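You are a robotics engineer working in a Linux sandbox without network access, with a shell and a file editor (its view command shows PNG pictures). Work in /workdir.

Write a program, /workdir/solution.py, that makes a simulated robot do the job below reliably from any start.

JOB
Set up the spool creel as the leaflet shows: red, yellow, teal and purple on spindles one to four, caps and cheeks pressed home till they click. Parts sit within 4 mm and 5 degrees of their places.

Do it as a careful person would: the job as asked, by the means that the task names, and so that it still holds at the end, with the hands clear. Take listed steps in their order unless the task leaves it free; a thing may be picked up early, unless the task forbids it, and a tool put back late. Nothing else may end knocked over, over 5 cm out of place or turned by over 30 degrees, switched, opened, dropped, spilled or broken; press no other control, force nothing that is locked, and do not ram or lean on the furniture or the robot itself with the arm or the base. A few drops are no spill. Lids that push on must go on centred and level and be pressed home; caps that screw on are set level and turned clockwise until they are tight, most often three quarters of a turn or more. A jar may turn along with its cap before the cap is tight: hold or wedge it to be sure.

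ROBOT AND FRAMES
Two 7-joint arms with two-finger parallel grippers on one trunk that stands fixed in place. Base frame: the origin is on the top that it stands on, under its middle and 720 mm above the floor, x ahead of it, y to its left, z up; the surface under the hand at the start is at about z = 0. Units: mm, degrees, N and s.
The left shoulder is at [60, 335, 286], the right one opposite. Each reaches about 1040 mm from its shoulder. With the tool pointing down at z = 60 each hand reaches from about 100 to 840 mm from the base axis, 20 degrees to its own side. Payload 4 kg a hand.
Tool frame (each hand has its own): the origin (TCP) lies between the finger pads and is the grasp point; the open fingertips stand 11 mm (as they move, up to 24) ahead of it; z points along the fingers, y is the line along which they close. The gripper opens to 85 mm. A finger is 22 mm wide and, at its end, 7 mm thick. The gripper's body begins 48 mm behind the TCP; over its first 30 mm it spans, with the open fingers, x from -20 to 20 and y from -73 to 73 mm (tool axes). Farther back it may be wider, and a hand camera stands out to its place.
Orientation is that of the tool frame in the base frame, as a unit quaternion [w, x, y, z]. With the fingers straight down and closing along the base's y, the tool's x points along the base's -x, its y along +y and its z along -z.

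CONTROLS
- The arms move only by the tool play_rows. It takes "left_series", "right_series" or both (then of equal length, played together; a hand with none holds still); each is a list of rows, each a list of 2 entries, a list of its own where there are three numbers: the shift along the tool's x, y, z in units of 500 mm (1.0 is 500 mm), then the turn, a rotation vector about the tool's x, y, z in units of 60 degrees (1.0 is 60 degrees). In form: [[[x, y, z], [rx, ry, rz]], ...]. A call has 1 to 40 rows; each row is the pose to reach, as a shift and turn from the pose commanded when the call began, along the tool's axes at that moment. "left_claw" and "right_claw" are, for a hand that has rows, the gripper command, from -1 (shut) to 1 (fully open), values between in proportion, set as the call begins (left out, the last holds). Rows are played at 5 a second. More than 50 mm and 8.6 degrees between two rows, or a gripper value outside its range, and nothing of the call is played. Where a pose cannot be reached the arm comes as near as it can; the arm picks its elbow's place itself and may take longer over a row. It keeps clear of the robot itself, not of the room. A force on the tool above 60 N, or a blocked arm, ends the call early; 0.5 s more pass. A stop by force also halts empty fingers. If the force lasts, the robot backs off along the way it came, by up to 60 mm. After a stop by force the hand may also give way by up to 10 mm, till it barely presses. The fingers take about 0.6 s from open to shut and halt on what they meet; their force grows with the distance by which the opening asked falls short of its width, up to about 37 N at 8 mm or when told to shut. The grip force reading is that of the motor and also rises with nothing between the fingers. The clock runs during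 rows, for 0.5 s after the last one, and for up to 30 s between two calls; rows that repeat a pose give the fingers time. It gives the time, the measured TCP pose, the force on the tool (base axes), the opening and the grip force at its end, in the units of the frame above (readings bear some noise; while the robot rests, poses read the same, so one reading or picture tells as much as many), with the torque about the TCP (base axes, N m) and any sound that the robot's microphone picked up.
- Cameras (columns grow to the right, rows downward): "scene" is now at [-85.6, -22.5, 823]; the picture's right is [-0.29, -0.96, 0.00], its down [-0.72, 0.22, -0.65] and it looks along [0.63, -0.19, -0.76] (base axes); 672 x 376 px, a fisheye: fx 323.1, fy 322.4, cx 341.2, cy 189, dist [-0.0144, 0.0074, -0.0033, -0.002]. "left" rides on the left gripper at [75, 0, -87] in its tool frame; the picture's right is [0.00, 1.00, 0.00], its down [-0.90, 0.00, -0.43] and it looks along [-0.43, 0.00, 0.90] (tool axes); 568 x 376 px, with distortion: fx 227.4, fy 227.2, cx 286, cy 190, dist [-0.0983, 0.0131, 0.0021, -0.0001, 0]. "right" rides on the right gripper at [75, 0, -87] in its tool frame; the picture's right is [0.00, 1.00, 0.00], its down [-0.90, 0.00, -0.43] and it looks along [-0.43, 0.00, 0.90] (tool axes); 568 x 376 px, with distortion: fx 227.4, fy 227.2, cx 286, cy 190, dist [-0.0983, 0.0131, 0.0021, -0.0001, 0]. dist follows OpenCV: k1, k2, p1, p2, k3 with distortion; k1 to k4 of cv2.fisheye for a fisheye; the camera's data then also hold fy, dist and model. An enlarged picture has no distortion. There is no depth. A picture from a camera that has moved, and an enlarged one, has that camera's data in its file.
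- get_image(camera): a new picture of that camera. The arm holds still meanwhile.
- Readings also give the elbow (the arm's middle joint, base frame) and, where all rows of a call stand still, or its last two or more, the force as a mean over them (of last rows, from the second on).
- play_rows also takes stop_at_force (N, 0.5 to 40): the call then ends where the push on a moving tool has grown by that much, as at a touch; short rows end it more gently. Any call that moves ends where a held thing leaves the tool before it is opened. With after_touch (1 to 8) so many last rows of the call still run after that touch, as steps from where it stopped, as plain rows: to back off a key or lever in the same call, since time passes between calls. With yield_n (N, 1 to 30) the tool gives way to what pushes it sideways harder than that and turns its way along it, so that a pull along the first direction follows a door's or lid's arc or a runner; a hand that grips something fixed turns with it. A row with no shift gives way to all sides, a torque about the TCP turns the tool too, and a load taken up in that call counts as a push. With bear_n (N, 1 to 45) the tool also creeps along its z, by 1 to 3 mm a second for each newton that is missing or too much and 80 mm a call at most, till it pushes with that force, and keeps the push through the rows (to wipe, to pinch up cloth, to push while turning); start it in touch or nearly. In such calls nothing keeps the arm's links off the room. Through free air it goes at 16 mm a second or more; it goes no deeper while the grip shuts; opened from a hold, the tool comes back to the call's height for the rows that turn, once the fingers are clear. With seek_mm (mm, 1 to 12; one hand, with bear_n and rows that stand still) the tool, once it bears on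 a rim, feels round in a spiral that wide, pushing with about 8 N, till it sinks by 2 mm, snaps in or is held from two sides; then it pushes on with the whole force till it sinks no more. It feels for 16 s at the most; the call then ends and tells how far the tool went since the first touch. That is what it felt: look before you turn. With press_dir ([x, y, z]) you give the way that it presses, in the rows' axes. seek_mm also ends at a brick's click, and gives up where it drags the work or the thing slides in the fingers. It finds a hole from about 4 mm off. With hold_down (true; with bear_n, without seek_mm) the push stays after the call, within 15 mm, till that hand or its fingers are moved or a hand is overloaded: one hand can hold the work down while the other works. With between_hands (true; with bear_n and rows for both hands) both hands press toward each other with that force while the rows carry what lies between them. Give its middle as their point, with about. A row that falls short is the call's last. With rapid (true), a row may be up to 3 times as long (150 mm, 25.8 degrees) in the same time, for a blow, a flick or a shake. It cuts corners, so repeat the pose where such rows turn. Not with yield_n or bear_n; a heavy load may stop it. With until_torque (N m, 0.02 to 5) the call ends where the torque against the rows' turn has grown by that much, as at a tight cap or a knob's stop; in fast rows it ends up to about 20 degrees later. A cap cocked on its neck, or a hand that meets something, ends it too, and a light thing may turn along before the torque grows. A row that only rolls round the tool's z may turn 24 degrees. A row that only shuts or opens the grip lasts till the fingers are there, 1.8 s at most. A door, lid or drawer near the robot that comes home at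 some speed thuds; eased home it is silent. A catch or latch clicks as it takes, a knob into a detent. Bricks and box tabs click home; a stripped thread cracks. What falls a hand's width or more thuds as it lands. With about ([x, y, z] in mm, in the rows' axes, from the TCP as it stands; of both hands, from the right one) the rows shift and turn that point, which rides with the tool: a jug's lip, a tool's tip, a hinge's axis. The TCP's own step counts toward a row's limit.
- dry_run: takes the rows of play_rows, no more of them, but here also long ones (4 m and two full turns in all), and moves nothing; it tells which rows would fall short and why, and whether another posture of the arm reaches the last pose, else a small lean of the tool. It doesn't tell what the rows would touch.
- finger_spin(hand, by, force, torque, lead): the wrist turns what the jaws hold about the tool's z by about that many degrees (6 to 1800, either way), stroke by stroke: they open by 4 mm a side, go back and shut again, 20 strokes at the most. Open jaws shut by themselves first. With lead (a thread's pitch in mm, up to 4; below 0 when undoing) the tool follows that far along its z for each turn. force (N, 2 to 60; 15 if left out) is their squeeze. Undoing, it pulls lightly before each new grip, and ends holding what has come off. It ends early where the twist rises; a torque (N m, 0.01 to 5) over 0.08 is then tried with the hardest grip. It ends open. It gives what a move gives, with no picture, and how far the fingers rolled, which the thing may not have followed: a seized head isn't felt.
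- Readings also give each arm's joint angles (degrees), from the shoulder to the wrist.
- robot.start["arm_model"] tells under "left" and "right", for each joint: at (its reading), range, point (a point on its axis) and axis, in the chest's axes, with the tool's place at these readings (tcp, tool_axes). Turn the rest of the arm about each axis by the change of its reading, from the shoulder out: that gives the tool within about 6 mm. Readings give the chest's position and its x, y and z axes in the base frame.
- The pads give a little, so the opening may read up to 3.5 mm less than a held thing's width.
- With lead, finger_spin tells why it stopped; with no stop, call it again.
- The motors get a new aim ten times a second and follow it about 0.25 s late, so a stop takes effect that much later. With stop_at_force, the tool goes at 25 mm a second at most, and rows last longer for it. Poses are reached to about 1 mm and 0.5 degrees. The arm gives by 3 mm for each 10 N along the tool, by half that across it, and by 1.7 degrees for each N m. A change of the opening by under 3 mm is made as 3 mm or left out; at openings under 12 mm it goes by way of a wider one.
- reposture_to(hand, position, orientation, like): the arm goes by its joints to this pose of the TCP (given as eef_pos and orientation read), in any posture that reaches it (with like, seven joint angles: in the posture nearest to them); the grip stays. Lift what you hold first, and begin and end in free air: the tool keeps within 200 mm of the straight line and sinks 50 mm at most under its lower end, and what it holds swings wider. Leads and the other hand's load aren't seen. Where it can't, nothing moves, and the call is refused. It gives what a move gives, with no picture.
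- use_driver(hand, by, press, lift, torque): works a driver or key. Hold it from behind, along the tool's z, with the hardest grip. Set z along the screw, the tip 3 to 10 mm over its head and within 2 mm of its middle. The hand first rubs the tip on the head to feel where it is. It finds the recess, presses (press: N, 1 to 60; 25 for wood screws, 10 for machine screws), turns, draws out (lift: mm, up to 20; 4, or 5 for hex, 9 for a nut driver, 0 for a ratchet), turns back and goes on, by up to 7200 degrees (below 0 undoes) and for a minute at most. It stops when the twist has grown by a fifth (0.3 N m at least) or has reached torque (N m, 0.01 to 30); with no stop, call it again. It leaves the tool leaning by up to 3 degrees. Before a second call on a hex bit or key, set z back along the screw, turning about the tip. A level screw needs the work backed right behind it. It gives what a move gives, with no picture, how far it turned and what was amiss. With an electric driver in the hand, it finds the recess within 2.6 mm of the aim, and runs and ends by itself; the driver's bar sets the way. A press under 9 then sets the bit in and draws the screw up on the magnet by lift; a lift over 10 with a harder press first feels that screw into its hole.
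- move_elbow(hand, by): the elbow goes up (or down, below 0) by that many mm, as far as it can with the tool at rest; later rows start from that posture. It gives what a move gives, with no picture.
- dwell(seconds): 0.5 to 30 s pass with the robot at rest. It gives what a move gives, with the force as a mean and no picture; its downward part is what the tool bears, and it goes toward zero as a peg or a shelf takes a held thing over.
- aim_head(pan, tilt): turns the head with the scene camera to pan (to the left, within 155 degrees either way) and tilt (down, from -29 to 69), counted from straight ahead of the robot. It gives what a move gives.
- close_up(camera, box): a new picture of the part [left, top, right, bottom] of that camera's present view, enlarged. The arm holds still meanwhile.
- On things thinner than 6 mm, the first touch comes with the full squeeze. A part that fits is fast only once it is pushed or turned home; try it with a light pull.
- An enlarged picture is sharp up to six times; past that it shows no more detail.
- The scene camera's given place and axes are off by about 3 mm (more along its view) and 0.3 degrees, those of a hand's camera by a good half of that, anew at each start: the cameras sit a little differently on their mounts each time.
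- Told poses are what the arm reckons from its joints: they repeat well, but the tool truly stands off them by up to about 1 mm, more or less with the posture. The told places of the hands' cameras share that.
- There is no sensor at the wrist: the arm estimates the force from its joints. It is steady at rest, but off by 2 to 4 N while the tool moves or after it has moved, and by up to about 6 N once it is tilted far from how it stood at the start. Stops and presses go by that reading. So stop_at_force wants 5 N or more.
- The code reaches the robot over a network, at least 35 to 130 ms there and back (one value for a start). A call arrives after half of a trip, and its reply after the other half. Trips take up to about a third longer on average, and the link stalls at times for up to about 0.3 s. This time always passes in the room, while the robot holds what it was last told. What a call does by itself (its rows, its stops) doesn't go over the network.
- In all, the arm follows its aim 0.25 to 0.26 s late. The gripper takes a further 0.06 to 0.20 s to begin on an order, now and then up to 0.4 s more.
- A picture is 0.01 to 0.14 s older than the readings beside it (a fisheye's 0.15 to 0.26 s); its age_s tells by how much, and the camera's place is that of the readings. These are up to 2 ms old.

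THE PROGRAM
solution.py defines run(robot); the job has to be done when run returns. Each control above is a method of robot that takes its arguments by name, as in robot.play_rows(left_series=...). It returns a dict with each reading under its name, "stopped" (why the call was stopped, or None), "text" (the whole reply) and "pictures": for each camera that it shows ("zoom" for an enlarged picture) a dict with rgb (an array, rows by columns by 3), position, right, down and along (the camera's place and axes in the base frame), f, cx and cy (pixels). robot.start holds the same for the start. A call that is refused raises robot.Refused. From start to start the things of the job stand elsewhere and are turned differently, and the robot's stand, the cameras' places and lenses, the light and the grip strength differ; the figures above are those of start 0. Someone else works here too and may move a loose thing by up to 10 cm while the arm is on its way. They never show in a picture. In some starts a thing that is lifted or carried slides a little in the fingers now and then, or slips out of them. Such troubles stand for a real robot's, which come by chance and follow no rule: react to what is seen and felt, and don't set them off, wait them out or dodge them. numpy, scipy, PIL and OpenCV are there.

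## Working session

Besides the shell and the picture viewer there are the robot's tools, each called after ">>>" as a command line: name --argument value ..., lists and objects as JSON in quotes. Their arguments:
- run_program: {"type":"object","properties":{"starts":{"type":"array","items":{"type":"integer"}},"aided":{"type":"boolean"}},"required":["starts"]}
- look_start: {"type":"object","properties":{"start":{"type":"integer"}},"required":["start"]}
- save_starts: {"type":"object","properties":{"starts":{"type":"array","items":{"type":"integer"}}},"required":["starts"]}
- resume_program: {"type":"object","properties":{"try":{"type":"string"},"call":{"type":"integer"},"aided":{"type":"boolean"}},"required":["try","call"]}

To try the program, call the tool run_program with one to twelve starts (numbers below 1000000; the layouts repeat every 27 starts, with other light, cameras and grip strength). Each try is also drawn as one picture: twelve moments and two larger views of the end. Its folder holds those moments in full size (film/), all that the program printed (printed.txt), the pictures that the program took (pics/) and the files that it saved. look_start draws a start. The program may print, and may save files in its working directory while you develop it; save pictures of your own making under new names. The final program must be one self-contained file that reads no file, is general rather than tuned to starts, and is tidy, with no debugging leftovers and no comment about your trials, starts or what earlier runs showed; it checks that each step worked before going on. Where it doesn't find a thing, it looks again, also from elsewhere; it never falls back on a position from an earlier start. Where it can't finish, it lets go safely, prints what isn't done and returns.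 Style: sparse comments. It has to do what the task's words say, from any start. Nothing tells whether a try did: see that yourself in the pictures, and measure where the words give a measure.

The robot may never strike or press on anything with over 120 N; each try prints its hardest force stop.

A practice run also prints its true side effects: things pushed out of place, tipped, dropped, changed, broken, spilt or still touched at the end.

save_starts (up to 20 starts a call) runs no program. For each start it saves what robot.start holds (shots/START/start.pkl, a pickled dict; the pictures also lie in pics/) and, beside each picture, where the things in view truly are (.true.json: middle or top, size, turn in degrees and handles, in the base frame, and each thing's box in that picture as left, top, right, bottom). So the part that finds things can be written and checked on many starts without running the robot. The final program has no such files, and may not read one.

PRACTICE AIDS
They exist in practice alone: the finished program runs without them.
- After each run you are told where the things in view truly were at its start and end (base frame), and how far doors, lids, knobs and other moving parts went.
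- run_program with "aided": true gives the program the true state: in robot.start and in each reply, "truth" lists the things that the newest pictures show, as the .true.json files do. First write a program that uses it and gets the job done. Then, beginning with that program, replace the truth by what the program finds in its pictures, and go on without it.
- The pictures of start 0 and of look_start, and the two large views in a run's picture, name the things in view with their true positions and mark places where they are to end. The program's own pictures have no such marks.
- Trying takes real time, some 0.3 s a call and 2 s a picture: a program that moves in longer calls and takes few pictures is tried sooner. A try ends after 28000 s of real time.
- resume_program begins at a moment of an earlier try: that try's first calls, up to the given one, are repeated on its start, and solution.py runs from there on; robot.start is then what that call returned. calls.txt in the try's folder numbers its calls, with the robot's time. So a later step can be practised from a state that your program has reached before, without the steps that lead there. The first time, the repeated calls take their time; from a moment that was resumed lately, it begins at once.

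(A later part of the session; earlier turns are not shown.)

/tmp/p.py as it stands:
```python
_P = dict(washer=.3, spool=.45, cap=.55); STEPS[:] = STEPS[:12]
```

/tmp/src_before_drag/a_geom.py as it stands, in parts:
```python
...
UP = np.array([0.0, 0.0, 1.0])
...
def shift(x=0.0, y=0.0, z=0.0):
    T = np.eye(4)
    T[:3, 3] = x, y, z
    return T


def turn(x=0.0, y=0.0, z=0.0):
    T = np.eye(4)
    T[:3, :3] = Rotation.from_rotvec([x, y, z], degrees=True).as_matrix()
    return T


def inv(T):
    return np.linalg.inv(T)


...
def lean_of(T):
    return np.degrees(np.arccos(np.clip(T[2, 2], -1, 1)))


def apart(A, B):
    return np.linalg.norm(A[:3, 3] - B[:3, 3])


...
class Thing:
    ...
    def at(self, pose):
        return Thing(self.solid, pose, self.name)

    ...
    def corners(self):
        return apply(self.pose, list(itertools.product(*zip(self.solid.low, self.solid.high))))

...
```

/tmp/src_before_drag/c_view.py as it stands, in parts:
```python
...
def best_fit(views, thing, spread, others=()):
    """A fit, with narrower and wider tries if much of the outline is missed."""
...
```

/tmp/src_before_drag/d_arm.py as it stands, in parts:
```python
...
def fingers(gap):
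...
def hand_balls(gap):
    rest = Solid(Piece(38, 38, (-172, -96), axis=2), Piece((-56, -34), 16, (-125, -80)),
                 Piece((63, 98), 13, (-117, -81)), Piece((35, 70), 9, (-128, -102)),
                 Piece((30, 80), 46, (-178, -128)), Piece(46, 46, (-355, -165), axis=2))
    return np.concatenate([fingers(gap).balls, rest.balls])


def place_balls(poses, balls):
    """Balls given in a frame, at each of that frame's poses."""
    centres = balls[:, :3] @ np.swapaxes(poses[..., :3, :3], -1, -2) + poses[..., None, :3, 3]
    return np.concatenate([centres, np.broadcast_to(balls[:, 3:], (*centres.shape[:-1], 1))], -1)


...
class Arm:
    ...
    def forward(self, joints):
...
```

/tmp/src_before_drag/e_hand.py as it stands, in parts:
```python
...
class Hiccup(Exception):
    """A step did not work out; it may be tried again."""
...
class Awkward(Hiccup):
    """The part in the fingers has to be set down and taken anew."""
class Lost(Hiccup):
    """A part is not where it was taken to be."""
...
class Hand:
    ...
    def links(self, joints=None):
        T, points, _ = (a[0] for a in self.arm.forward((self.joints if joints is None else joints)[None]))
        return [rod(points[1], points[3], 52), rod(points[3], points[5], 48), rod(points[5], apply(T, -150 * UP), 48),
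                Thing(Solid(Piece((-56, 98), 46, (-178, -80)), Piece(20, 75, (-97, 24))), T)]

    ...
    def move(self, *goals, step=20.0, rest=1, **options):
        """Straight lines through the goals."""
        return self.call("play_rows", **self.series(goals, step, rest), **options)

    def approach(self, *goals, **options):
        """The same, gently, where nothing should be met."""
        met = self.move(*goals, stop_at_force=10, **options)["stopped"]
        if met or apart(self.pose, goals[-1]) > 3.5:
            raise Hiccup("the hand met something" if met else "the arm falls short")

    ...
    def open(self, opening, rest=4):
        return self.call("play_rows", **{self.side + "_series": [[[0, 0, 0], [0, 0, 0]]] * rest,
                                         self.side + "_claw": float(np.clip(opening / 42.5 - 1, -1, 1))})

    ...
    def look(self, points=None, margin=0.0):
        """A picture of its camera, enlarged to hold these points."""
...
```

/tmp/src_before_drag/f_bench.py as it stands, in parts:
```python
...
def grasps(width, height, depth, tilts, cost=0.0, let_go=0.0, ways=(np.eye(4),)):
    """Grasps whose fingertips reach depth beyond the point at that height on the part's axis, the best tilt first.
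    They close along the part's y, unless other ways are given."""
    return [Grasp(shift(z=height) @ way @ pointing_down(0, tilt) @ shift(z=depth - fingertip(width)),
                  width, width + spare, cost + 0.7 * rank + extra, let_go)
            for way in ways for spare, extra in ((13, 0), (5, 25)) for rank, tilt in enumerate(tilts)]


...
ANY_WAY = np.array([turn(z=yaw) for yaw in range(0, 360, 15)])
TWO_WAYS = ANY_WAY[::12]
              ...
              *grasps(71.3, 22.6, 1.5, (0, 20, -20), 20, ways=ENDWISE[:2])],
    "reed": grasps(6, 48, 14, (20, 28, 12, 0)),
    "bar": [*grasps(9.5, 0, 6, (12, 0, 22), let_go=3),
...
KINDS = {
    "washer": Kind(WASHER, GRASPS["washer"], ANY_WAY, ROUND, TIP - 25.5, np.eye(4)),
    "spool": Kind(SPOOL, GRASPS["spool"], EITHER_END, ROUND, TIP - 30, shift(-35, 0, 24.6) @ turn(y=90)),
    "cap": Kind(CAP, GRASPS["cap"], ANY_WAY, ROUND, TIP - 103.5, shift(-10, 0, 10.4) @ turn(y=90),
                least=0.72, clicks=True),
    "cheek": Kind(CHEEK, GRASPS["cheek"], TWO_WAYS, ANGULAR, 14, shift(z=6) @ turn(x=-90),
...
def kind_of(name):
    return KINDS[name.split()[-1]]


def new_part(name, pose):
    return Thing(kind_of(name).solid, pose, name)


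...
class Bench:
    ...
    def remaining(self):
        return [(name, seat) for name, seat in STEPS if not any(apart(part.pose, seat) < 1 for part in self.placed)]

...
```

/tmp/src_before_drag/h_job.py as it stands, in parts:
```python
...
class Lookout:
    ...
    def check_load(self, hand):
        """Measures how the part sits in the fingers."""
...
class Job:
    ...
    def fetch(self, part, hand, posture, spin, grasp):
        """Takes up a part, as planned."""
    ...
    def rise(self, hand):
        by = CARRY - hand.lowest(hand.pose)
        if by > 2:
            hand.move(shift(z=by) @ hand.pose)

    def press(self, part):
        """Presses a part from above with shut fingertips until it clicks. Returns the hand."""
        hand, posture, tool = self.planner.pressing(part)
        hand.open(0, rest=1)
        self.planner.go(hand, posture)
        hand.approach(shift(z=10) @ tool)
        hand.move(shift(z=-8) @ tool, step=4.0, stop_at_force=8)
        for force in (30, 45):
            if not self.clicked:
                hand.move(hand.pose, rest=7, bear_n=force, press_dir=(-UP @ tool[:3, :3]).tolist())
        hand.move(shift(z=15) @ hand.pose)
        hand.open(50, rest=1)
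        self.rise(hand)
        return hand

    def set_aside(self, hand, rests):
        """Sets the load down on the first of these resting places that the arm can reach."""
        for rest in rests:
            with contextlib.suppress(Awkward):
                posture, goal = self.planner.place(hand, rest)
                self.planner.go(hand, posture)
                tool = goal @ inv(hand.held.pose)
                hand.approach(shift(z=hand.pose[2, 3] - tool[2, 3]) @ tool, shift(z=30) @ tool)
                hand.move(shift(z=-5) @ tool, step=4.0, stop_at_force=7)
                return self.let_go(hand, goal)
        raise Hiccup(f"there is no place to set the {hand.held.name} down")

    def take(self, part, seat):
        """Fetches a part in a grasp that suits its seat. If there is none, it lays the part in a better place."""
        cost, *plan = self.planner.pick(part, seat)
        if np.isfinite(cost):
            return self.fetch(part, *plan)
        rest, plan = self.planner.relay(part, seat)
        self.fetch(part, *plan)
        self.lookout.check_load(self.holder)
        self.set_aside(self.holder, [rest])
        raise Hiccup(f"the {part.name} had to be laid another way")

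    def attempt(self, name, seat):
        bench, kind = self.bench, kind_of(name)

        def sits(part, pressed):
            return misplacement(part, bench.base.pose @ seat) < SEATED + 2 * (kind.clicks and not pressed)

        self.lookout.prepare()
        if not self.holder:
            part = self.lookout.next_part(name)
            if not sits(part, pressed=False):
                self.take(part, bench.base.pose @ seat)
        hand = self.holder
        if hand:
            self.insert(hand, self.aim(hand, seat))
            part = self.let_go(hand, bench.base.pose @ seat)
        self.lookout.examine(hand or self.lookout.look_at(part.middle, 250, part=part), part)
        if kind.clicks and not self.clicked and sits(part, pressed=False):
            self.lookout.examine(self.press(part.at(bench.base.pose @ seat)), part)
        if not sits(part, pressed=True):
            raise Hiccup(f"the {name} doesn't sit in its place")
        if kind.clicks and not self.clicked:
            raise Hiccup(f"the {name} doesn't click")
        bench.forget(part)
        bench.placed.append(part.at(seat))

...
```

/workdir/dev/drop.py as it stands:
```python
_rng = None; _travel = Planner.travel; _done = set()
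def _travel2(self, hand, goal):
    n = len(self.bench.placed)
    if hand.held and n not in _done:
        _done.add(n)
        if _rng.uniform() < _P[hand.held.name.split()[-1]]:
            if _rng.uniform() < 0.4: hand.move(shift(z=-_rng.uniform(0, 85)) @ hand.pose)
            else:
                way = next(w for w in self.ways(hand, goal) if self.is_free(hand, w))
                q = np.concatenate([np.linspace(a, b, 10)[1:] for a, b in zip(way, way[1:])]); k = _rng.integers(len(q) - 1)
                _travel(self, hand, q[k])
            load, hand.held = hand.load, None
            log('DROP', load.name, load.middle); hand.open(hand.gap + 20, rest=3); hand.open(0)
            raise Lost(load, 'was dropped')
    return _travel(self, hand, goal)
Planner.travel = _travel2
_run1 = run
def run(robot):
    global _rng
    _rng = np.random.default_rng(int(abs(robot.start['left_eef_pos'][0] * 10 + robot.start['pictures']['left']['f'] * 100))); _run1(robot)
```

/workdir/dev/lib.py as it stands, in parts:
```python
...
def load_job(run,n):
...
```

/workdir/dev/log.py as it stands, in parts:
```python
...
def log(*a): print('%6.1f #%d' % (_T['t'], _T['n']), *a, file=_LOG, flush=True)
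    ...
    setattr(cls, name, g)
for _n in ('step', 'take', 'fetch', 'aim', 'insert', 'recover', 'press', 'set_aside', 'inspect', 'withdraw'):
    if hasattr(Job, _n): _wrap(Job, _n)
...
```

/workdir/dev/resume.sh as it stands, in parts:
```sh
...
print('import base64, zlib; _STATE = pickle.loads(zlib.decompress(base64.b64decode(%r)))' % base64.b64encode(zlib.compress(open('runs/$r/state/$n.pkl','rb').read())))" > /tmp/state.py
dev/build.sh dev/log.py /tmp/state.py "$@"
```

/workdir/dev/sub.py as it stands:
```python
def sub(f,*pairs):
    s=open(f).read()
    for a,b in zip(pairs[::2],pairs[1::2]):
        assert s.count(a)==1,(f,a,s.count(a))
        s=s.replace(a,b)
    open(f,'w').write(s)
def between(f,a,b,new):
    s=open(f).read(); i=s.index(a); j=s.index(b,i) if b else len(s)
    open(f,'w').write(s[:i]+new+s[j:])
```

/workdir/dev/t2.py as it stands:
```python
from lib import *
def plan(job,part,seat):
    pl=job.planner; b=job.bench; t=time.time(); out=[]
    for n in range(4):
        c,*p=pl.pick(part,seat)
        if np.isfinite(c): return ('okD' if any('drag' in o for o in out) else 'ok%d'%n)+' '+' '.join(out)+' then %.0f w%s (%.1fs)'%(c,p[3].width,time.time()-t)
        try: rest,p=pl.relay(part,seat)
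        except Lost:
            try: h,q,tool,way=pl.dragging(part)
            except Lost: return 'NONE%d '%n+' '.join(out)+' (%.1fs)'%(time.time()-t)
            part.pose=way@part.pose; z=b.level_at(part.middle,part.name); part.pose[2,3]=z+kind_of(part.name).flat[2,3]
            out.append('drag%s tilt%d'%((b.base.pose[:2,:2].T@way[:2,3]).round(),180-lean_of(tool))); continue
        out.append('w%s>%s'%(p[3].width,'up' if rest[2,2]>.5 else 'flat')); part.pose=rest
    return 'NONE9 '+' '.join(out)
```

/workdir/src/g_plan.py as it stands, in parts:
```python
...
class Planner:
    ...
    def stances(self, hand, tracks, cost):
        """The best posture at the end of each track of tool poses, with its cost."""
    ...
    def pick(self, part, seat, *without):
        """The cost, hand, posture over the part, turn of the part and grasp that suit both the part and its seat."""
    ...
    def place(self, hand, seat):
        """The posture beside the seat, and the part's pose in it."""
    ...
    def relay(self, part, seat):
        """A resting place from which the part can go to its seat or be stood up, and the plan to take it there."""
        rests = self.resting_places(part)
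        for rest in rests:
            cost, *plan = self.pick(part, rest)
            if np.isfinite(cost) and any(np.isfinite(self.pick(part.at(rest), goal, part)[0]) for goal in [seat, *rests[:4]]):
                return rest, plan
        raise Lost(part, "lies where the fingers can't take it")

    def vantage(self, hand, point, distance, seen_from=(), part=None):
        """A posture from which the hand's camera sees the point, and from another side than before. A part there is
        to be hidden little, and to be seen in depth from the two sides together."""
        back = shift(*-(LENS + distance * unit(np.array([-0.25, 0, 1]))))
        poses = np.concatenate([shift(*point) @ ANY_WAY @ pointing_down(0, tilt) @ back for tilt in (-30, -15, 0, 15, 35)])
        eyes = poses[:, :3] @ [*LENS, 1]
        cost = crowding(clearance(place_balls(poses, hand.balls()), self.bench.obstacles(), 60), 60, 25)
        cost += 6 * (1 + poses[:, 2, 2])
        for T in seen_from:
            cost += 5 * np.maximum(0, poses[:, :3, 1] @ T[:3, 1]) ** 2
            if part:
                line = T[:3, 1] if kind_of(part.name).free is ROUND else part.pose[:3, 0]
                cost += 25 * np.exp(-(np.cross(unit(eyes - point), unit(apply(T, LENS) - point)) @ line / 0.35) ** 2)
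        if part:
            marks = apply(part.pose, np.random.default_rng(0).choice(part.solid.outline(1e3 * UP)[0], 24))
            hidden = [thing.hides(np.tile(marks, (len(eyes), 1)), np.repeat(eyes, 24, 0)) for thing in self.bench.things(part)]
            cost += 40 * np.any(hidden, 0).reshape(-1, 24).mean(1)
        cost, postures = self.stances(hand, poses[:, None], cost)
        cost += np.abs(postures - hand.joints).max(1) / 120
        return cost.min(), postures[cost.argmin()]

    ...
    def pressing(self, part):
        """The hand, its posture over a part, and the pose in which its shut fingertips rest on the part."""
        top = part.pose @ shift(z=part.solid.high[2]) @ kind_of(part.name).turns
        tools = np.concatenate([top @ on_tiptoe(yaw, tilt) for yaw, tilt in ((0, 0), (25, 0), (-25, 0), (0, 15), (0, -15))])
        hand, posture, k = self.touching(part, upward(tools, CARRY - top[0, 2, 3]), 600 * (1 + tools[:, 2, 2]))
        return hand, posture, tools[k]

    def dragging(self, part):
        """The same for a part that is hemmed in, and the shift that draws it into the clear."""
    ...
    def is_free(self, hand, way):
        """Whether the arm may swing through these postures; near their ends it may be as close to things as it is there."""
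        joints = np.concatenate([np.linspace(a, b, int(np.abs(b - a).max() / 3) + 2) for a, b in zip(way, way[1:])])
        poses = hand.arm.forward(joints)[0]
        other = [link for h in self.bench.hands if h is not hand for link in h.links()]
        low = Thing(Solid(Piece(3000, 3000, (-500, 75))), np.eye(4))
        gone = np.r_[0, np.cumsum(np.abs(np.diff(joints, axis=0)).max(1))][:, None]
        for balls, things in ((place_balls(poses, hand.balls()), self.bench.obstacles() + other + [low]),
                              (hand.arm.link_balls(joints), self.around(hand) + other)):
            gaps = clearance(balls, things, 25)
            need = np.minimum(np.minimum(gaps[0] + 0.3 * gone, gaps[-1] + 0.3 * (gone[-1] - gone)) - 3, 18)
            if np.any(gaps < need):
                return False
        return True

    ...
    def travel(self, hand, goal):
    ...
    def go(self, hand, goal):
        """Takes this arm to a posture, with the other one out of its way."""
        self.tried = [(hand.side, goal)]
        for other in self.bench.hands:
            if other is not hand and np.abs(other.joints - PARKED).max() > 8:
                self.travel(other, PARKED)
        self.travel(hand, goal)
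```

View /tmp/a.png

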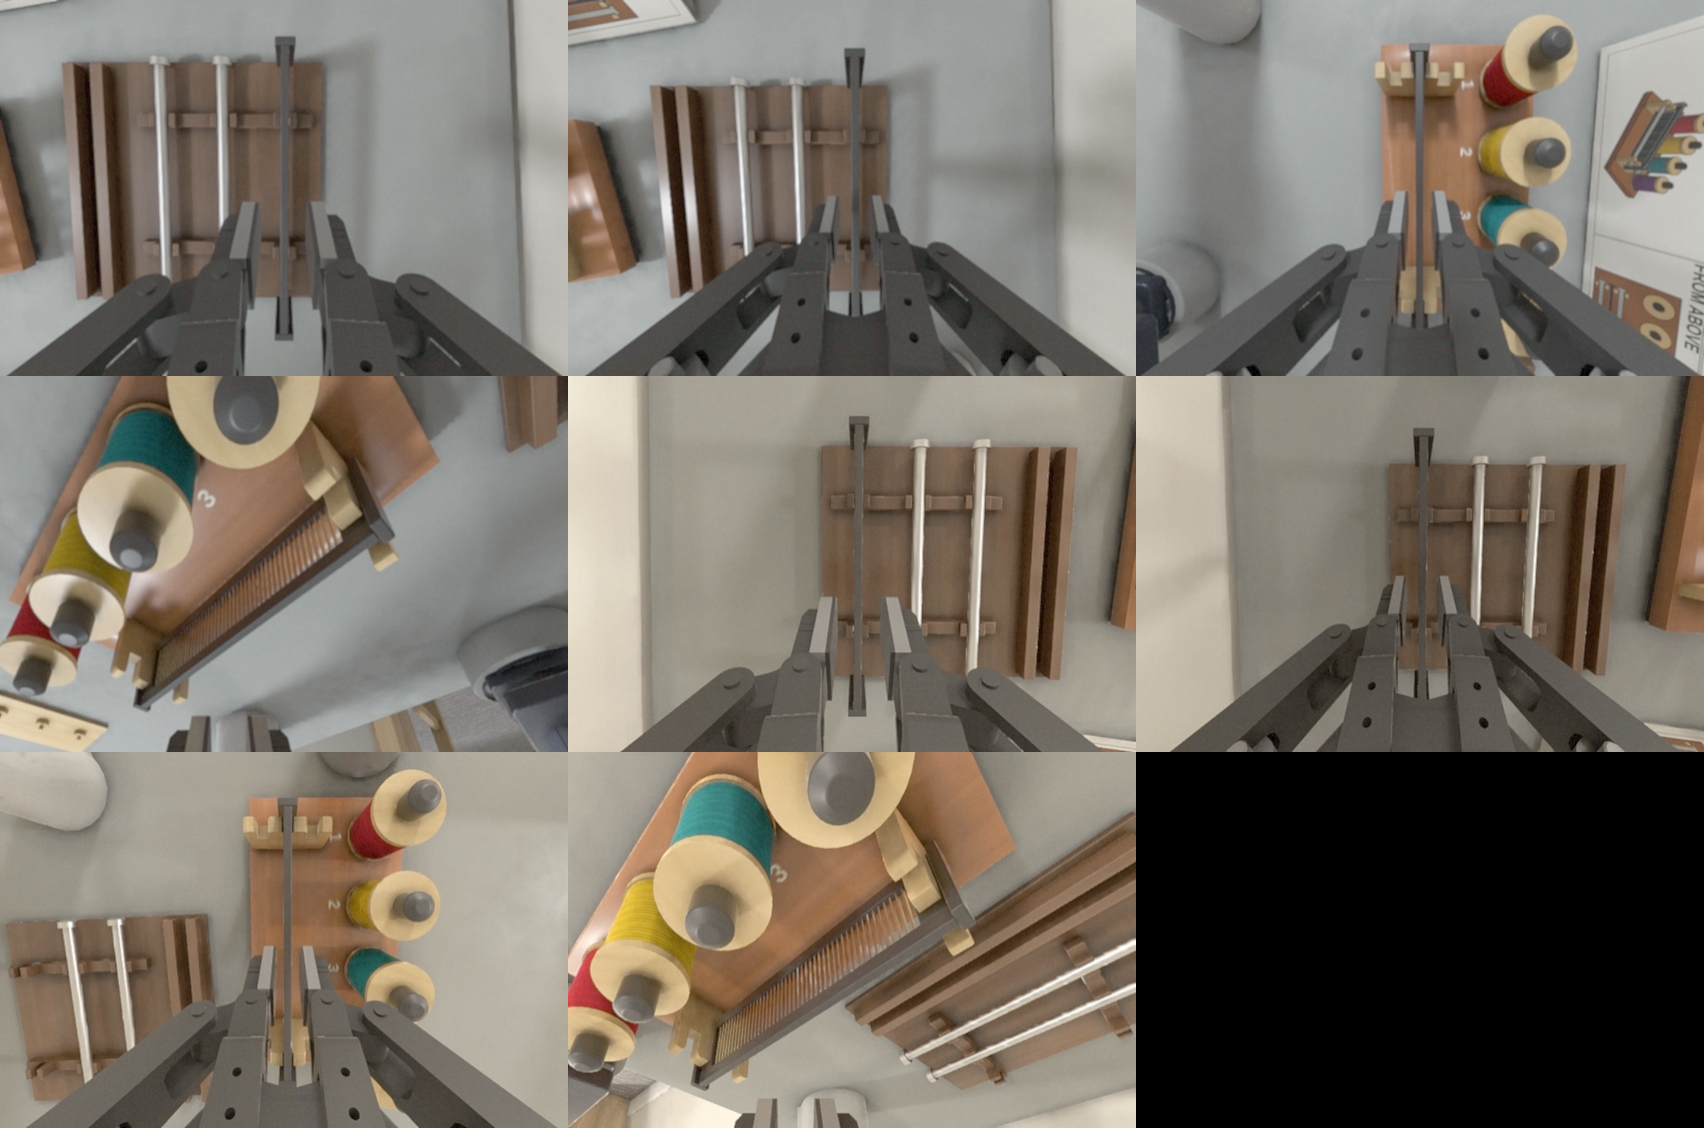

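```bash
cd /workdir && cat > /tmp/e.py <<'EOF'
from sub import *
sub('src/f_bench.py','''    "reed": grasps(6, 48, 14, (20, 28, 12, 0)),''','''    "reed": [*grasps(6, 48, 14, (20, 28, 12, 0)),
             *grasps(61.6, 30.8, 5.5, (0, 15, -15), 20, ways=[shift(-70) @ turn(x=roll) for roll in (90, -90)])],''')
sub('src/g_plan.py','''    def vantage(self,''','''    def meeting(self, giver, taker, grasp):
        """Postures in mid-air from which one hand can take the other's load, and the load's turn for that grasp."""
        poses = np.concatenate([shift(330, 0, 400) @ ANY_WAY @ turn(x=roll) for roll in (45, -45)])
        gives = poses @ inv(giver.held.pose)
        spin = min(TWO_WAYS, key=lambda T: (giver.held.pose @ T @ grasp.pose)[0, 0])
        tracks = np.stack([poses @ spin @ grasp.pose @ shift(z=-back) for back in (0, 50, 100)], 1)
        facing = 20 * gives[:, 1, 2] * np.sign(giver.arm.shoulder[1])
        (a, held), (b, ready) = self.stances(giver, gives[:, None], facing), self.stances(taker, tracks, facing)
        return held[(a + b).argmin()], ready[(a + b).argmin()], spin

    def vantage(self,''',
'''        other = [link for h in self.bench.hands if h is not hand for link in h.links()]
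        low =''','''        other = [link for h in self.bench.hands if h is not hand for link in h.links()]
        other += [h.load for h in self.bench.hands if h is not hand and h.held]
        low =''',
'''        """A resting place from which the part can go to its seat or be stood up, and the plan to take it there."""''',
'''        """A resting place from which the part can go to its seat or be stood up, and the plan to take it there; or None."""''',
'''        raise Lost(part, "lies where the fingers can't take it")
''','')
between('src/h_job.py','    def press(self, part):','    def set_aside(','''    def touch(self, hand, posture, tool):
        """Sets the shut fingertips on a part."""
        hand.open(0, rest=1)
        self.planner.go(hand, posture)
        hand.approach(shift(z=10) @ tool)
        hand.move(shift(z=-8) @ tool, step=4.0, stop_at_force=8)

    def bear(self, hand, force, way=np.eye(4), rest=1):
        hand.move(way @ hand.pose, step=4.0, rest=rest, bear_n=force, press_dir=(-UP @ hand.pose[:3, :3]).tolist())

    def leave(self, hand):
        hand.move(shift(z=15) @ hand.pose)
        self.rise(hand)
        hand.open(50, rest=1)

    def press(self, part):
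        """Presses a part from above until it clicks. Returns the hand."""
        hand, posture, tool = self.planner.pressing(part)
        self.touch(hand, posture, tool)
        for force in (30, 45):
            if not self.clicked:
                self.bear(hand, force, rest=7)
        self.leave(hand)
        return hand

    def drag(self, part):
        """Draws a part that is hemmed in into the clear."""
        hand, posture, tool, way = self.planner.dragging(part)
        self.touch(hand, posture, tool)
        self.bear(hand, 6, way)
        self.leave(hand)
        part.pose = way @ part.pose

    def hand_over(self, giver):
        """The other hand takes the load in mid-air, in the grasp that suits its seat."""
        taker, grasp = next(hand for hand in self.hands if hand is not giver), kind_of(giver.held.name).grasps[0]
        held, ready, spin = self.planner.meeting(giver, taker, grasp)
        self.planner.go(giver, held)
        taker.open(grasp.opening, rest=1)
        self.planner.travel(taker, ready)
        load, screens = giver.load, [Thing(fingers(round(giver.gap)), giver.pose), *giver.links()[:3]]
        pose, share = best_fit([taker.look(load.corners(), 15)], load, (2, 2, 2, 2, 2, 2), screens)
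        if share < 0.6:
            raise Awkward(f"the {load.name} doesn't show in the fingers")
        taker.approach(pose @ spin @ grasp.pose @ shift(z=-45), pose @ spin @ grasp.pose)
        taker.open(0, rest=2)
        if abs(taker.gap - grasp.width + 1) > 4:
            taker.open(grasp.opening)
            taker.move(taker.pose @ shift(z=-100))
            raise Awkward(f"the {load.name} doesn't pass to the other hand")
        giver.held, taker.held, taker.grasp = None, load.at(inv(grasp.pose)), grasp
        giver.open(giver.grasp.opening, rest=3)
        giver.move(giver.pose @ shift(z=-100))

''')
between('src/h_job.py','    def take(self, part, seat):','    def attempt(','''    def take(self, part, seat):
        """Fetches a part in a grasp that suits its seat, if need be by way of the other hand or a better place."""
        cost, *plan = self.planner.pick(part, seat)
        if np.isfinite(cost):
            return self.fetch(part, *plan)
        cost, *plan = self.planner.pick(part, part.pose)
        if np.isfinite(cost) and part.name == "reed" and lean_of(part.pose) > 45:
            self.fetch(part, *plan)
            self.lookout.check_load(self.holder)
            return self.hand_over(self.holder)
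        relay = self.planner.relay(part, seat) if np.isfinite(cost) else None
        if relay:
            self.fetch(part, *relay[1])
            self.lookout.check_load(self.holder)
            self.set_aside(self.holder, relay[:1])
            raise Hiccup(f"the {part.name} had to be laid another way")
        if part in self.bench.fallen:
            self.drag(part)
        raise Lost(part, "lies where the fingers can't take it")

''')
sub('dev/log.py',"'set_aside', 'inspect'","'set_aside', 'drag', 'hand_over', 'inspect'")
sub('dev/t2.py',"""        try: rest,p=pl.relay(part,seat)
        except Lost:
""","""        r=pl.relay(part,seat) if np.isfinite(pl.pick(part,part.pose)[0]) else None
        if r: rest,p=r
        else:
""")
EOF
dev/py /tmp/e.py; cat > /tmp/m.py <<'EOF'
from lib import *
job=load_job('030_start66',sorted(int(os.path.basename(f)[:-4]) for f in glob.glob('/workdir/runs/030_start66/state/*'))[-3])
b=job.bench; pl=job.planner; print(b.remaining()[0][0])
for giver,taker in (job.hands,job.hands[::-1]):
    for g in KINDS['reed'].grasps[8:]:
        if g.cost>30: continue
        giver.held,giver.grasp=new_part('reed',inv(g.pose)),g; taker.held=None
        gr=KINDS['reed'].grasps[0]
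        qa,qb,spin=pl.meeting(giver,taker,gr)
        A,B=giver.arm.forward(qa[None])[0][0],taker.arm.forward(qb[None])[0][0]
        tool=A@giver.held.pose@spin@gr.pose
        ba,bb=place_balls(A,hand_balls(75)),place_balls(tool,hand_balls(19))
        d=(np.linalg.norm(ba[:,None,:3]-bb[:,:3],axis=2)-ba[:,None,3]-bb[:,3]).min()
        print(giver.side,qa.round(),qb.round(),'z',A[:3,2],B[:3,2],'x',A[:3,0],B[:3,0],'gap %.1f'%d, '%.1f'%apart(tool@shift(z=-100),B))
EOF
dev/py /tmp/m.py
```

```text
reed
left [ 14.  23. -15.  73. -39.  88.   4.] [ 17. -11.  15.  98. -45.  88. 156.] z [-0.35 -0.61 -0.71] [ 0.04  0.75 -0.66] x [ 0.87 -0.5   0.  ] [-0.93  0.26  0.24] gap 10.3 6.6
left [ 23.  11.   0.  90. -48.  73.  13.] [ 17. -11.  15.  98. -45.  88. 156.] z [-0.12 -0.72 -0.68] [ 0.04  0.75 -0.66] x [ 0.93 -0.32  0.18] [-0.93  0.26  0.24] gap -1.9 4.6
left [ 15.  10.   0.  91. -48.  76. -13.] [-19.  34. -60.  55. -21. 110. 160.] z [-0.07 -0.73 -0.68] [-0.5   0.55 -0.66] x [ 0.98  0.07 -0.18] [-0.85 -0.48  0.24] gap 23.6 11.9
left [ 45. -14.   0. 112. -30.  45. 134.] [ -2. -14.  -0. 101. -48.  85.  10.] z [ 0.18 -0.68 -0.71] [ 0.16  0.73 -0.66] x [-0.97 -0.26 -0.  ] [0.97 0.01 0.24] gap 10.3 2.4
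left [ 40. -10.   0. 111. -40.  48. 136.] [ -2.  -2.  -0.  90. -48.  95.  21.] z [ 0.12 -0.72 -0.68] [-0.04  0.75 -0.66] x [-0.93 -0.32  0.18] [0.93 0.26 0.24] gap -1.9 2.4
left [ 49. -19.   0. 117. -24.  40. 138.] [-30. -28. -15. 107. -54.  88.   3.] z [ 0.26 -0.68 -0.68] [ 0.34  0.66 -0.66] x [-0.97 -0.18 -0.18] [ 0.94 -0.24  0.24] gap 23.6 3.6
right [ 24. -15. -15. 112. -38.  49. 142.] [ 20. -15.  15. 101. -43.  80.   5.] z [ 0.18  0.68 -0.71] [ 0.16 -0.73 -0.66] x [-0.97  0.26  0.  ] [ 0.97 -0.01  0.24] gap 10.3 6.2
right [ 21. -10. -15. 111. -45.  51. 140.] [ -2.  -2.   0.  90. -48.  95.  21.] z [ 0.12  0.72 -0.68] [-0.04 -0.75 -0.66] x [-0.93  0.32  0.18] [ 0.93 -0.26  0.24] gap -1.9 3.3
right [ -38.  -13.  -45.  109.  -56.   87. -155.] [  58.  -27.  -15.  107.   26.   63. -116.] z [-0.12  0.72 -0.68] [ 0.63 -0.4  -0.66] x [-0.93 -0.32 -0.18] [0.69 0.68 0.24] gap 23.6 6.2
right [ 20.   7.  -0.  93. -45.  69.  -7.] [-42.  26. -75.  73. -23.  96. 155.] z [ 0.    0.71 -0.71] [-0.34 -0.66 -0.66] x [ 1. -0. -0.] [-0.94  0.24  0.24] gap 10.3 15.1
right [ 23.  11.  -0.  90. -48.  73.  13.] [ 65. -18.  45.  98. -32.  77. 142.] z [-0.12  0.72 -0.68] [ 0.04 -0.75 -0.66] x [0.93 0.32 0.18] [-0.93 -0.26  0.24] gap -1.9 10.5
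right [ 15.  10.  -0.  91. -48.  76. -13.] [-19.  34. -60.  55. -21. 110. 160.] z [-0.07  0.73 -0.68] [-0.5  -0.55 -0.66] x [ 0.98 -0.07 -0.18] [-0.85  0.48  0.24] gap 23.6 12.3
```

```bash
cd /workdir && sed -i 's/30.8, 5.5, (0, 15, -15), 20/30.8, 5.5, (0, -15), 20/' src/f_bench.py && echo "_P = dict(cheek=0, reed=1, bar=0); STEPS[:] = STEPS[12:15]" > /tmp/p.py; dev/build.sh dev/log.py dev/drop.py /tmp/p.py
```

```text
(no output)
```

>>> run_program --starts '[28,30,32,35,38,40]' --aided true

```text
start 28: the program ran to its end; ended at 474 s after 215 calls; force stops 0; side effects: none; picture: runs/031_start28/film.png
truly, at the start (base frame, mm): creel base middle [247.0, -164.0, 58.0], turned 98.0 degrees; felt brake washer middle [248.0, 219.0, 19.0], turned -94.0 degrees; red yarn spool middle [125.0, 65.0, 35.0], turned -139.0 degrees; felt brake washer middle [302.0, 215.0, 19.0], turned -94.0 degrees; yellow yarn spool middle [254.0, 63.0, 35.0], turned 51.0 degrees; felt brake washer middle [356.0, 211.0, 19.0], turned -94.0 degrees; teal yarn spool middle [510.0, 88.0, 35.0], turned -104.0 degrees; felt brake washer middle [410.0, 207.0, 19.0], turned -94.0 degrees; purple yarn spool middle [428.0, 61.0, 35.0], turned -25.0 degrees; tension bar middle [319.0, -486.0, 21.0], turned -87.0 degrees; tension bar middle [322.0, -541.0, 21.0], turned -87.0 degrees; reed middle [326.0, -597.0, 47.0], turned 3.0 degrees; stop cap middle [477.0, 226.0, 10.0], turned -26.0 degrees; stop cap middle [109.0, 254.0, 10.0], turned -82.0 degrees; stop cap middle [389.0, 369.0, 10.0], turned 95.0 degrees; stop cap middle [173.0, 151.0, 10.0], turned 41.0 degrees
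truly, at the end (base frame, mm): creel base middle [249.0, -169.0, 58.0], turned 96.0 degrees; felt brake washer middle [248.0, 219.0, 19.0], turned -94.0 degrees; red yarn spool middle [125.0, 65.0, 35.0], turned -139.0 degrees; felt brake washer middle [302.0, 215.0, 19.0], turned -94.0 degrees; yellow yarn spool middle [254.0, 63.0, 35.0], turned 51.0 degrees; felt brake washer middle [356.0, 211.0, 19.0], turned -94.0 degrees; teal yarn spool middle [510.0, 88.0, 35.0], turned -104.0 degrees; felt brake washer middle [410.0, 207.0, 19.0], turned -94.0 degrees; purple yarn spool middle [428.0, 61.0, 35.0], turned -25.0 degrees; tension bar middle [319.0, -486.0, 21.0], turned -87.0 degrees; tension bar middle [322.0, -541.0, 21.0], turned -87.0 degrees; reed middle [289.0, -165.0, 68.0], turned -84.0 degrees; stop cap middle [477.0, 226.0, 10.0], turned -26.0 degrees; stop cap middle [109.0, 254.0, 10.0], turned -82.0 degrees; stop cap middle [389.0, 369.0, 10.0], turned 95.0 degrees; stop cap middle [173.0, 151.0, 10.0], turned 41.0 degrees
The creel is set up.
sim 474 s, 215 calls, cpu 44

start 30: the program ran to its end; ended at 395 s after 163 calls; force stops 0; side effects: none; picture: runs/031_start30/film.png
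truly, at the start (base frame, mm): creel base middle [338.0, 94.0, 58.0], turned -90.0 degrees; felt brake washer middle [244.0, 462.0, 19.0], turned -90.0 degrees; red yarn spool middle [179.0, 242.0, 35.0], turned 104.0 degrees; felt brake washer middle [298.0, 462.0, 19.0], turned -90.0 degrees; yellow yarn spool middle [264.0, 338.0, 35.0], turned 65.0 degrees; felt brake washer middle [352.0, 462.0, 19.0], turned -90.0 degrees; teal yarn spool middle [171.0, 117.0, 35.0], turned -57.0 degrees; felt brake washer middle [406.0, 462.0, 19.0], turned -90.0 degrees; purple yarn spool middle [262.0, 611.0, 35.0], turned -137.0 degrees; tension bar middle [271.0, -238.0, 21.0], turned -76.0 degrees; tension bar middle [284.0, -291.0, 21.0], turned -76.0 degrees; reed middle [297.0, -345.0, 47.0], turned 14.0 degrees; stop cap middle [338.0, 300.0, 10.0], turned -146.0 degrees; stop cap middle [369.0, 369.0, 10.0], turned -12.0 degrees; stop cap middle [362.0, 609.0, 10.0], turned -31.0 degrees; stop cap middle [586.0, 420.0, 10.0], turned 137.0 degrees
truly, at the end (base frame, mm): creel base middle [338.0, 94.0, 58.0], turned -90.0 degrees; felt brake washer middle [244.0, 462.0, 19.0], turned -90.0 degrees; red yarn spool middle [179.0, 242.0, 35.0], turned 104.0 degrees; felt brake washer middle [298.0, 462.0, 19.0], turned -90.0 degrees; yellow yarn spool middle [264.0, 338.0, 35.0], turned 65.0 degrees; felt brake washer middle [352.0, 462.0, 19.0], turned -90.0 degrees; teal yarn spool middle [171.0, 117.0, 35.0], turned -57.0 degrees; felt brake washer middle [406.0, 462.0, 19.0], turned -90.0 degrees; purple yarn spool middle [262.0, 611.0, 35.0], turned -137.0 degrees; tension bar middle [271.0, -238.0, 21.0], turned -76.0 degrees; tension bar middle [284.0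, -291.0, 21.0], turned -76.0 degrees; reed middle [298.0, 94.0, 68.0], turned -90.0 degrees; stop cap middle [338.0, 300.0, 10.0], turned -146.0 degrees; stop cap middle [369.0, 369.0, 10.0], turned -12.0 degrees; stop cap middle [362.0, 609.0, 10.0], turned -31.0 degrees; stop cap middle [586.0, 420.0, 10.0], turned 137.0 degrees
The creel is set up.
sim 395 s, 163 calls, cpu 34

start 32: the program ran to its end; ended at 648 s after 282 calls; force stops 0; side effects: none; picture: runs/031_start32/film.png
truly, at the start (base frame, mm): creel base middle [203.0, -133.0, 58.0], turned -96.0 degrees; felt brake washer middle [244.0, 212.0, 19.0], turned -90.0 degrees; red yarn spool middle [287.0, 355.0, 35.0], turned -1.0 degrees; felt brake washer middle [298.0, 212.0, 19.0], turned -90.0 degrees; yellow yarn spool middle [98.0, 95.0, 35.0], turned -149.0 degrees; felt brake washer middle [352.0, 212.0, 19.0], turned -90.0 degrees; teal yarn spool middle [364.0, -87.0, 35.0], turned 108.0 degrees; felt brake washer middle [406.0, 212.0, 19.0], turned -90.0 degrees; purple yarn spool middle [112.0, 243.0, 35.0], turned -17.0 degrees; tension bar middle [255.0, -467.0, 21.0], turned -86.0 degrees; tension bar middle [259.0, -522.0, 21.0], turned -86.0 degrees; reed middle [263.0, -577.0, 47.0], turned 4.0 degrees; stop cap middle [179.0, 70.0, 10.0], turned -178.0 degrees; stop cap middle [294.0, 137.0, 10.0], turned -119.0 degrees; stop cap middle [306.0, 66.0, 10.0], turned -25.0 degrees; stop cap middle [157.0, 161.0, 10.0], turned 82.0 degrees
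truly, at the end (base frame, mm): creel base middle [203.0, -133.0, 58.0], turned -96.0 degrees; felt brake washer middle [244.0, 212.0, 19.0], turned -90.0 degrees; red yarn spool middle [287.0, 355.0, 35.0], turned -1.0 degrees; felt brake washer middle [298.0, 212.0, 19.0], turned -90.0 degrees; yellow yarn spool middle [98.0, 95.0, 35.0], turned -149.0 degrees; felt brake washer middle [352.0, 212.0, 19.0], turned -90.0 degrees; teal yarn spool middle [364.0, -87.0, 35.0], turned 108.0 degrees; felt brake washer middle [406.0, 212.0, 19.0], turned -90.0 degrees; purple yarn spool middle [112.0, 243.0, 35.0], turned -17.0 degrees; tension bar middle [255.0, -467.0, 21.0], turned -86.0 degrees; tension bar middle [259.0, -522.0, 21.0], turned -86.0 degrees; reed middle [163.0, -128.0, 68.0], turned 84.0 degrees; stop cap middle [179.0, 70.0, 10.0], turned -178.0 degrees; stop cap middle [157.0, 161.0, 10.0], turned 82.0 degrees; slotted cheek middle [173.0, -30.0, 47.0], turned -96.0 degrees; slotted cheek middle [153.0, -229.0, 47.0], turned -96.0 degrees
The creel is set up.
sim 648 s, 282 calls, cpu 55

start 35: the program ran to its end; ended at 398 s after 167 calls; force stops 0; side effects: none; picture: runs/031_start35/film.png
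truly, at the start (base frame, mm): creel base middle [330.0, -175.0, 58.0], turned -99.0 degrees; felt brake washer middle [244.0, 212.0, 19.0], turned -90.0 degrees; red yarn spool middle [162.0, -164.0, 35.0], turned -97.0 degrees; felt brake washer middle [298.0, 212.0, 19.0], turned -90.0 degrees; yellow yarn spool middle [69.0, 151.0, 35.0], turned 91.0 degrees; felt brake washer middle [352.0, 212.0, 19.0], turned -90.0 degrees; teal yarn spool middle [316.0, 125.0, 35.0], turned 65.0 degrees; felt brake washer middle [406.0, 212.0, 19.0], turned -90.0 degrees; purple yarn spool middle [444.0, 41.0, 35.0], turned -177.0 degrees; tension bar middle [267.0, -485.0, 21.0], turned -88.0 degrees; tension bar middle [269.0, -540.0, 21.0], turned -88.0 degrees; reed middle [271.0, -596.0, 47.0], turned 2.0 degrees; stop cap middle [134.0, 225.0, 10.0], turned 3.0 degrees; stop cap middle [457.0, 137.0, 10.0], turned -179.0 degrees; stop cap middle [584.0, 125.0, 10.0], turned -82.0 degrees; stop cap middle [453.0, 313.0, 10.0], turned -17.0 degrees
truly, at the end (base frame, mm): creel base middle [330.0, -175.0, 58.0], turned -99.0 degrees; felt brake washer middle [244.0, 212.0, 19.0], turned -90.0 degrees; red yarn spool middle [162.0, -164.0, 35.0], turned -97.0 degrees; felt brake washer middle [298.0, 212.0, 19.0], turned -90.0 degrees; yellow yarn spool middle [69.0, 151.0, 35.0], turned 91.0 degrees; felt brake washer middle [352.0, 212.0, 19.0], turned -90.0 degrees; teal yarn spool middle [316.0, 125.0, 35.0], turned 65.0 degrees; felt brake washer middle [406.0, 212.0, 19.0], turned -90.0 degrees; purple yarn spool middle [444.0, 41.0, 35.0], turned -177.0 degrees; tension bar middle [267.0, -485.0, 21.0], turned -88.0 degrees; tension bar middle [269.0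, -540.0, 21.0], turned -88.0 degrees; reed middle [290.0, -171.0, 68.0], turned -99.0 degrees; stop cap middle [134.0, 225.0, 10.0], turned 3.0 degrees; stop cap middle [457.0, 137.0, 10.0], turned -179.0 degrees; stop cap middle [584.0, 125.0, 10.0], turned -82.0 degrees; stop cap middle [453.0, 313.0, 10.0], turned -17.0 degrees
The creel is set up.
sim 398 s, 167 calls, cpu 33

start 38: the program ran to its end; ended at 337 s after 143 calls; force stops 0; side effects: none; picture: runs/031_start38/film.png
truly, at the start (base frame, mm): creel base middle [233.0, 10.0, 58.0], turned -5.0 degrees; felt brake washer middle [162.0, 326.0, 19.0], turned -90.0 degrees; red yarn spool middle [571.0, 144.0, 35.0], turned 104.0 degrees; felt brake washer middle [216.0, 326.0, 19.0], turned -90.0 degrees; yellow yarn spool middle [243.0, -177.0, 35.0], turned -78.0 degrees; felt brake washer middle [270.0, 326.0, 19.0], turned -90.0 degrees; teal yarn spool middle [443.0, 459.0, 35.0], turned 18.0 degrees; felt brake washer middle [324.0, 327.0, 19.0], turned -90.0 degrees; purple yarn spool middle [427.0, 257.0, 35.0], turned 26.0 degrees; tension bar middle [325.0, -325.0, 21.0], turned -94.0 degrees; tension bar middle [322.0, -380.0, 21.0], turned -94.0 degrees; reed middle [318.0, -436.0, 47.0], turned -4.0 degrees; stop cap middle [588.0, 271.0, 10.0], turned -127.0 degrees; stop cap middle [86.0, 149.0, 10.0], turned 81.0 degrees; stop cap middle [290.0, 194.0, 10.0], turned 47.0 degrees; stop cap middle [185.0, 202.0, 10.0], turned 124.0 degrees
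truly, at the end (base frame, mm): creel base middle [233.0, 10.0, 58.0], turned -5.0 degrees; felt brake washer middle [162.0, 326.0, 19.0], turned -90.0 degrees; red yarn spool middle [571.0, 144.0, 35.0], turned 104.0 degrees; felt brake washer middle [216.0, 326.0, 19.0], turned -90.0 degrees; yellow yarn spool middle [243.0, -177.0, 35.0], turned -78.0 degrees; felt brake washer middle [270.0, 326.0, 19.0], turned -90.0 degrees; teal yarn spool middle [443.0, 459.0, 35.0], turned 18.0 degrees; felt brake washer middle [324.0, 327.0, 19.0], turned -90.0 degrees; purple yarn spool middle [427.0, 257.0, 35.0], turned 26.0 degrees; tension bar middle [325.0, -325.0, 21.0], turned -94.0 degrees; tension bar middle [322.0, -380.0, 21.0], turned -94.0 degrees; reed middle [230.0, -29.0, 68.0], turned -5.0 degrees; stop cap middle [588.0, 271.0, 10.0], turned -127.0 degrees; stop cap middle [86.0, 149.0, 10.0], turned 81.0 degrees; stop cap middle [290.0, 194.0, 10.0], turned 47.0 degrees; stop cap middle [185.0, 202.0, 10.0], turned 124.0 degrees
The creel is set up.
sim 337 s, 143 calls, cpu 33

start 40: the program ran to its end; ended at 372 s after 163 calls; force stops 0; side effects: none; picture: runs/031_start40/film.png
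truly, at the start (base frame, mm): creel base middle [272.0, -117.0, 58.0], turned 9.0 degrees; felt brake washer middle [235.0, 303.0, 19.0], turned -94.0 degrees; red yarn spool middle [335.0, 202.0, 35.0], turned -121.0 degrees; felt brake washer middle [288.0, 300.0, 19.0], turned -94.0 degrees; yellow yarn spool middle [45.0, 87.0, 35.0], turned 99.0 degrees; felt brake washer middle [342.0, 296.0, 19.0], turned -94.0 degrees; teal yarn spool middle [103.0, 219.0, 35.0], turned 106.0 degrees; felt brake washer middle [396.0, 292.0, 19.0], turned -94.0 degrees; purple yarn spool middle [387.0, 93.0, 35.0], turned -83.0 degrees; tension bar middle [285.0, -384.0, 21.0], turned -66.0 degrees; tension bar middle [308.0, -434.0, 21.0], turned -66.0 degrees; reed middle [331.0, -485.0, 47.0], turned 24.0 degrees; stop cap middle [403.0, 427.0, 10.0], turned 4.0 degrees; stop cap middle [618.0, 169.0, 10.0], turned -180.0 degrees; stop cap middle [301.0, 117.0, 10.0], turned -20.0 degrees; stop cap middle [493.0, 327.0, 10.0], turned 17.0 degrees
truly, at the end (base frame, mm): creel base middle [272.0, -117.0, 58.0], turned 9.0 degrees; felt brake washer middle [235.0, 303.0, 19.0], turned -94.0 degrees; red yarn spool middle [335.0, 202.0, 35.0], turned -121.0 degrees; felt brake washer middle [288.0, 300.0, 19.0], turned -94.0 degrees; yellow yarn spool middle [45.0, 87.0, 35.0], turned 99.0 degrees; felt brake washer middle [342.0, 296.0, 19.0], turned -94.0 degrees; teal yarn spool middle [103.0, 219.0, 35.0], turned 106.0 degrees; felt brake washer middle [396.0, 292.0, 19.0], turned -94.0 degrees; purple yarn spool middle [387.0, 93.0, 35.0], turned -83.0 degrees; tension bar middle [285.0, -385.0, 21.0], turned -66.0 degrees; tension bar middle [308.0, -435.0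, 21.0], turned -66.0 degrees; reed middle [277.0, -156.0, 68.0], turned 9.0 degrees; stop cap middle [403.0, 427.0, 10.0], turned 4.0 degrees; stop cap middle [618.0, 169.0, 10.0], turned -180.0 degrees; stop cap middle [301.0, 117.0, 10.0], turned -20.0 degrees; stop cap middle [493.0, 327.0, 10.0], turned 17.0 degrees
The creel is set up.
sim 372 s, 163 calls, cpu 40
```

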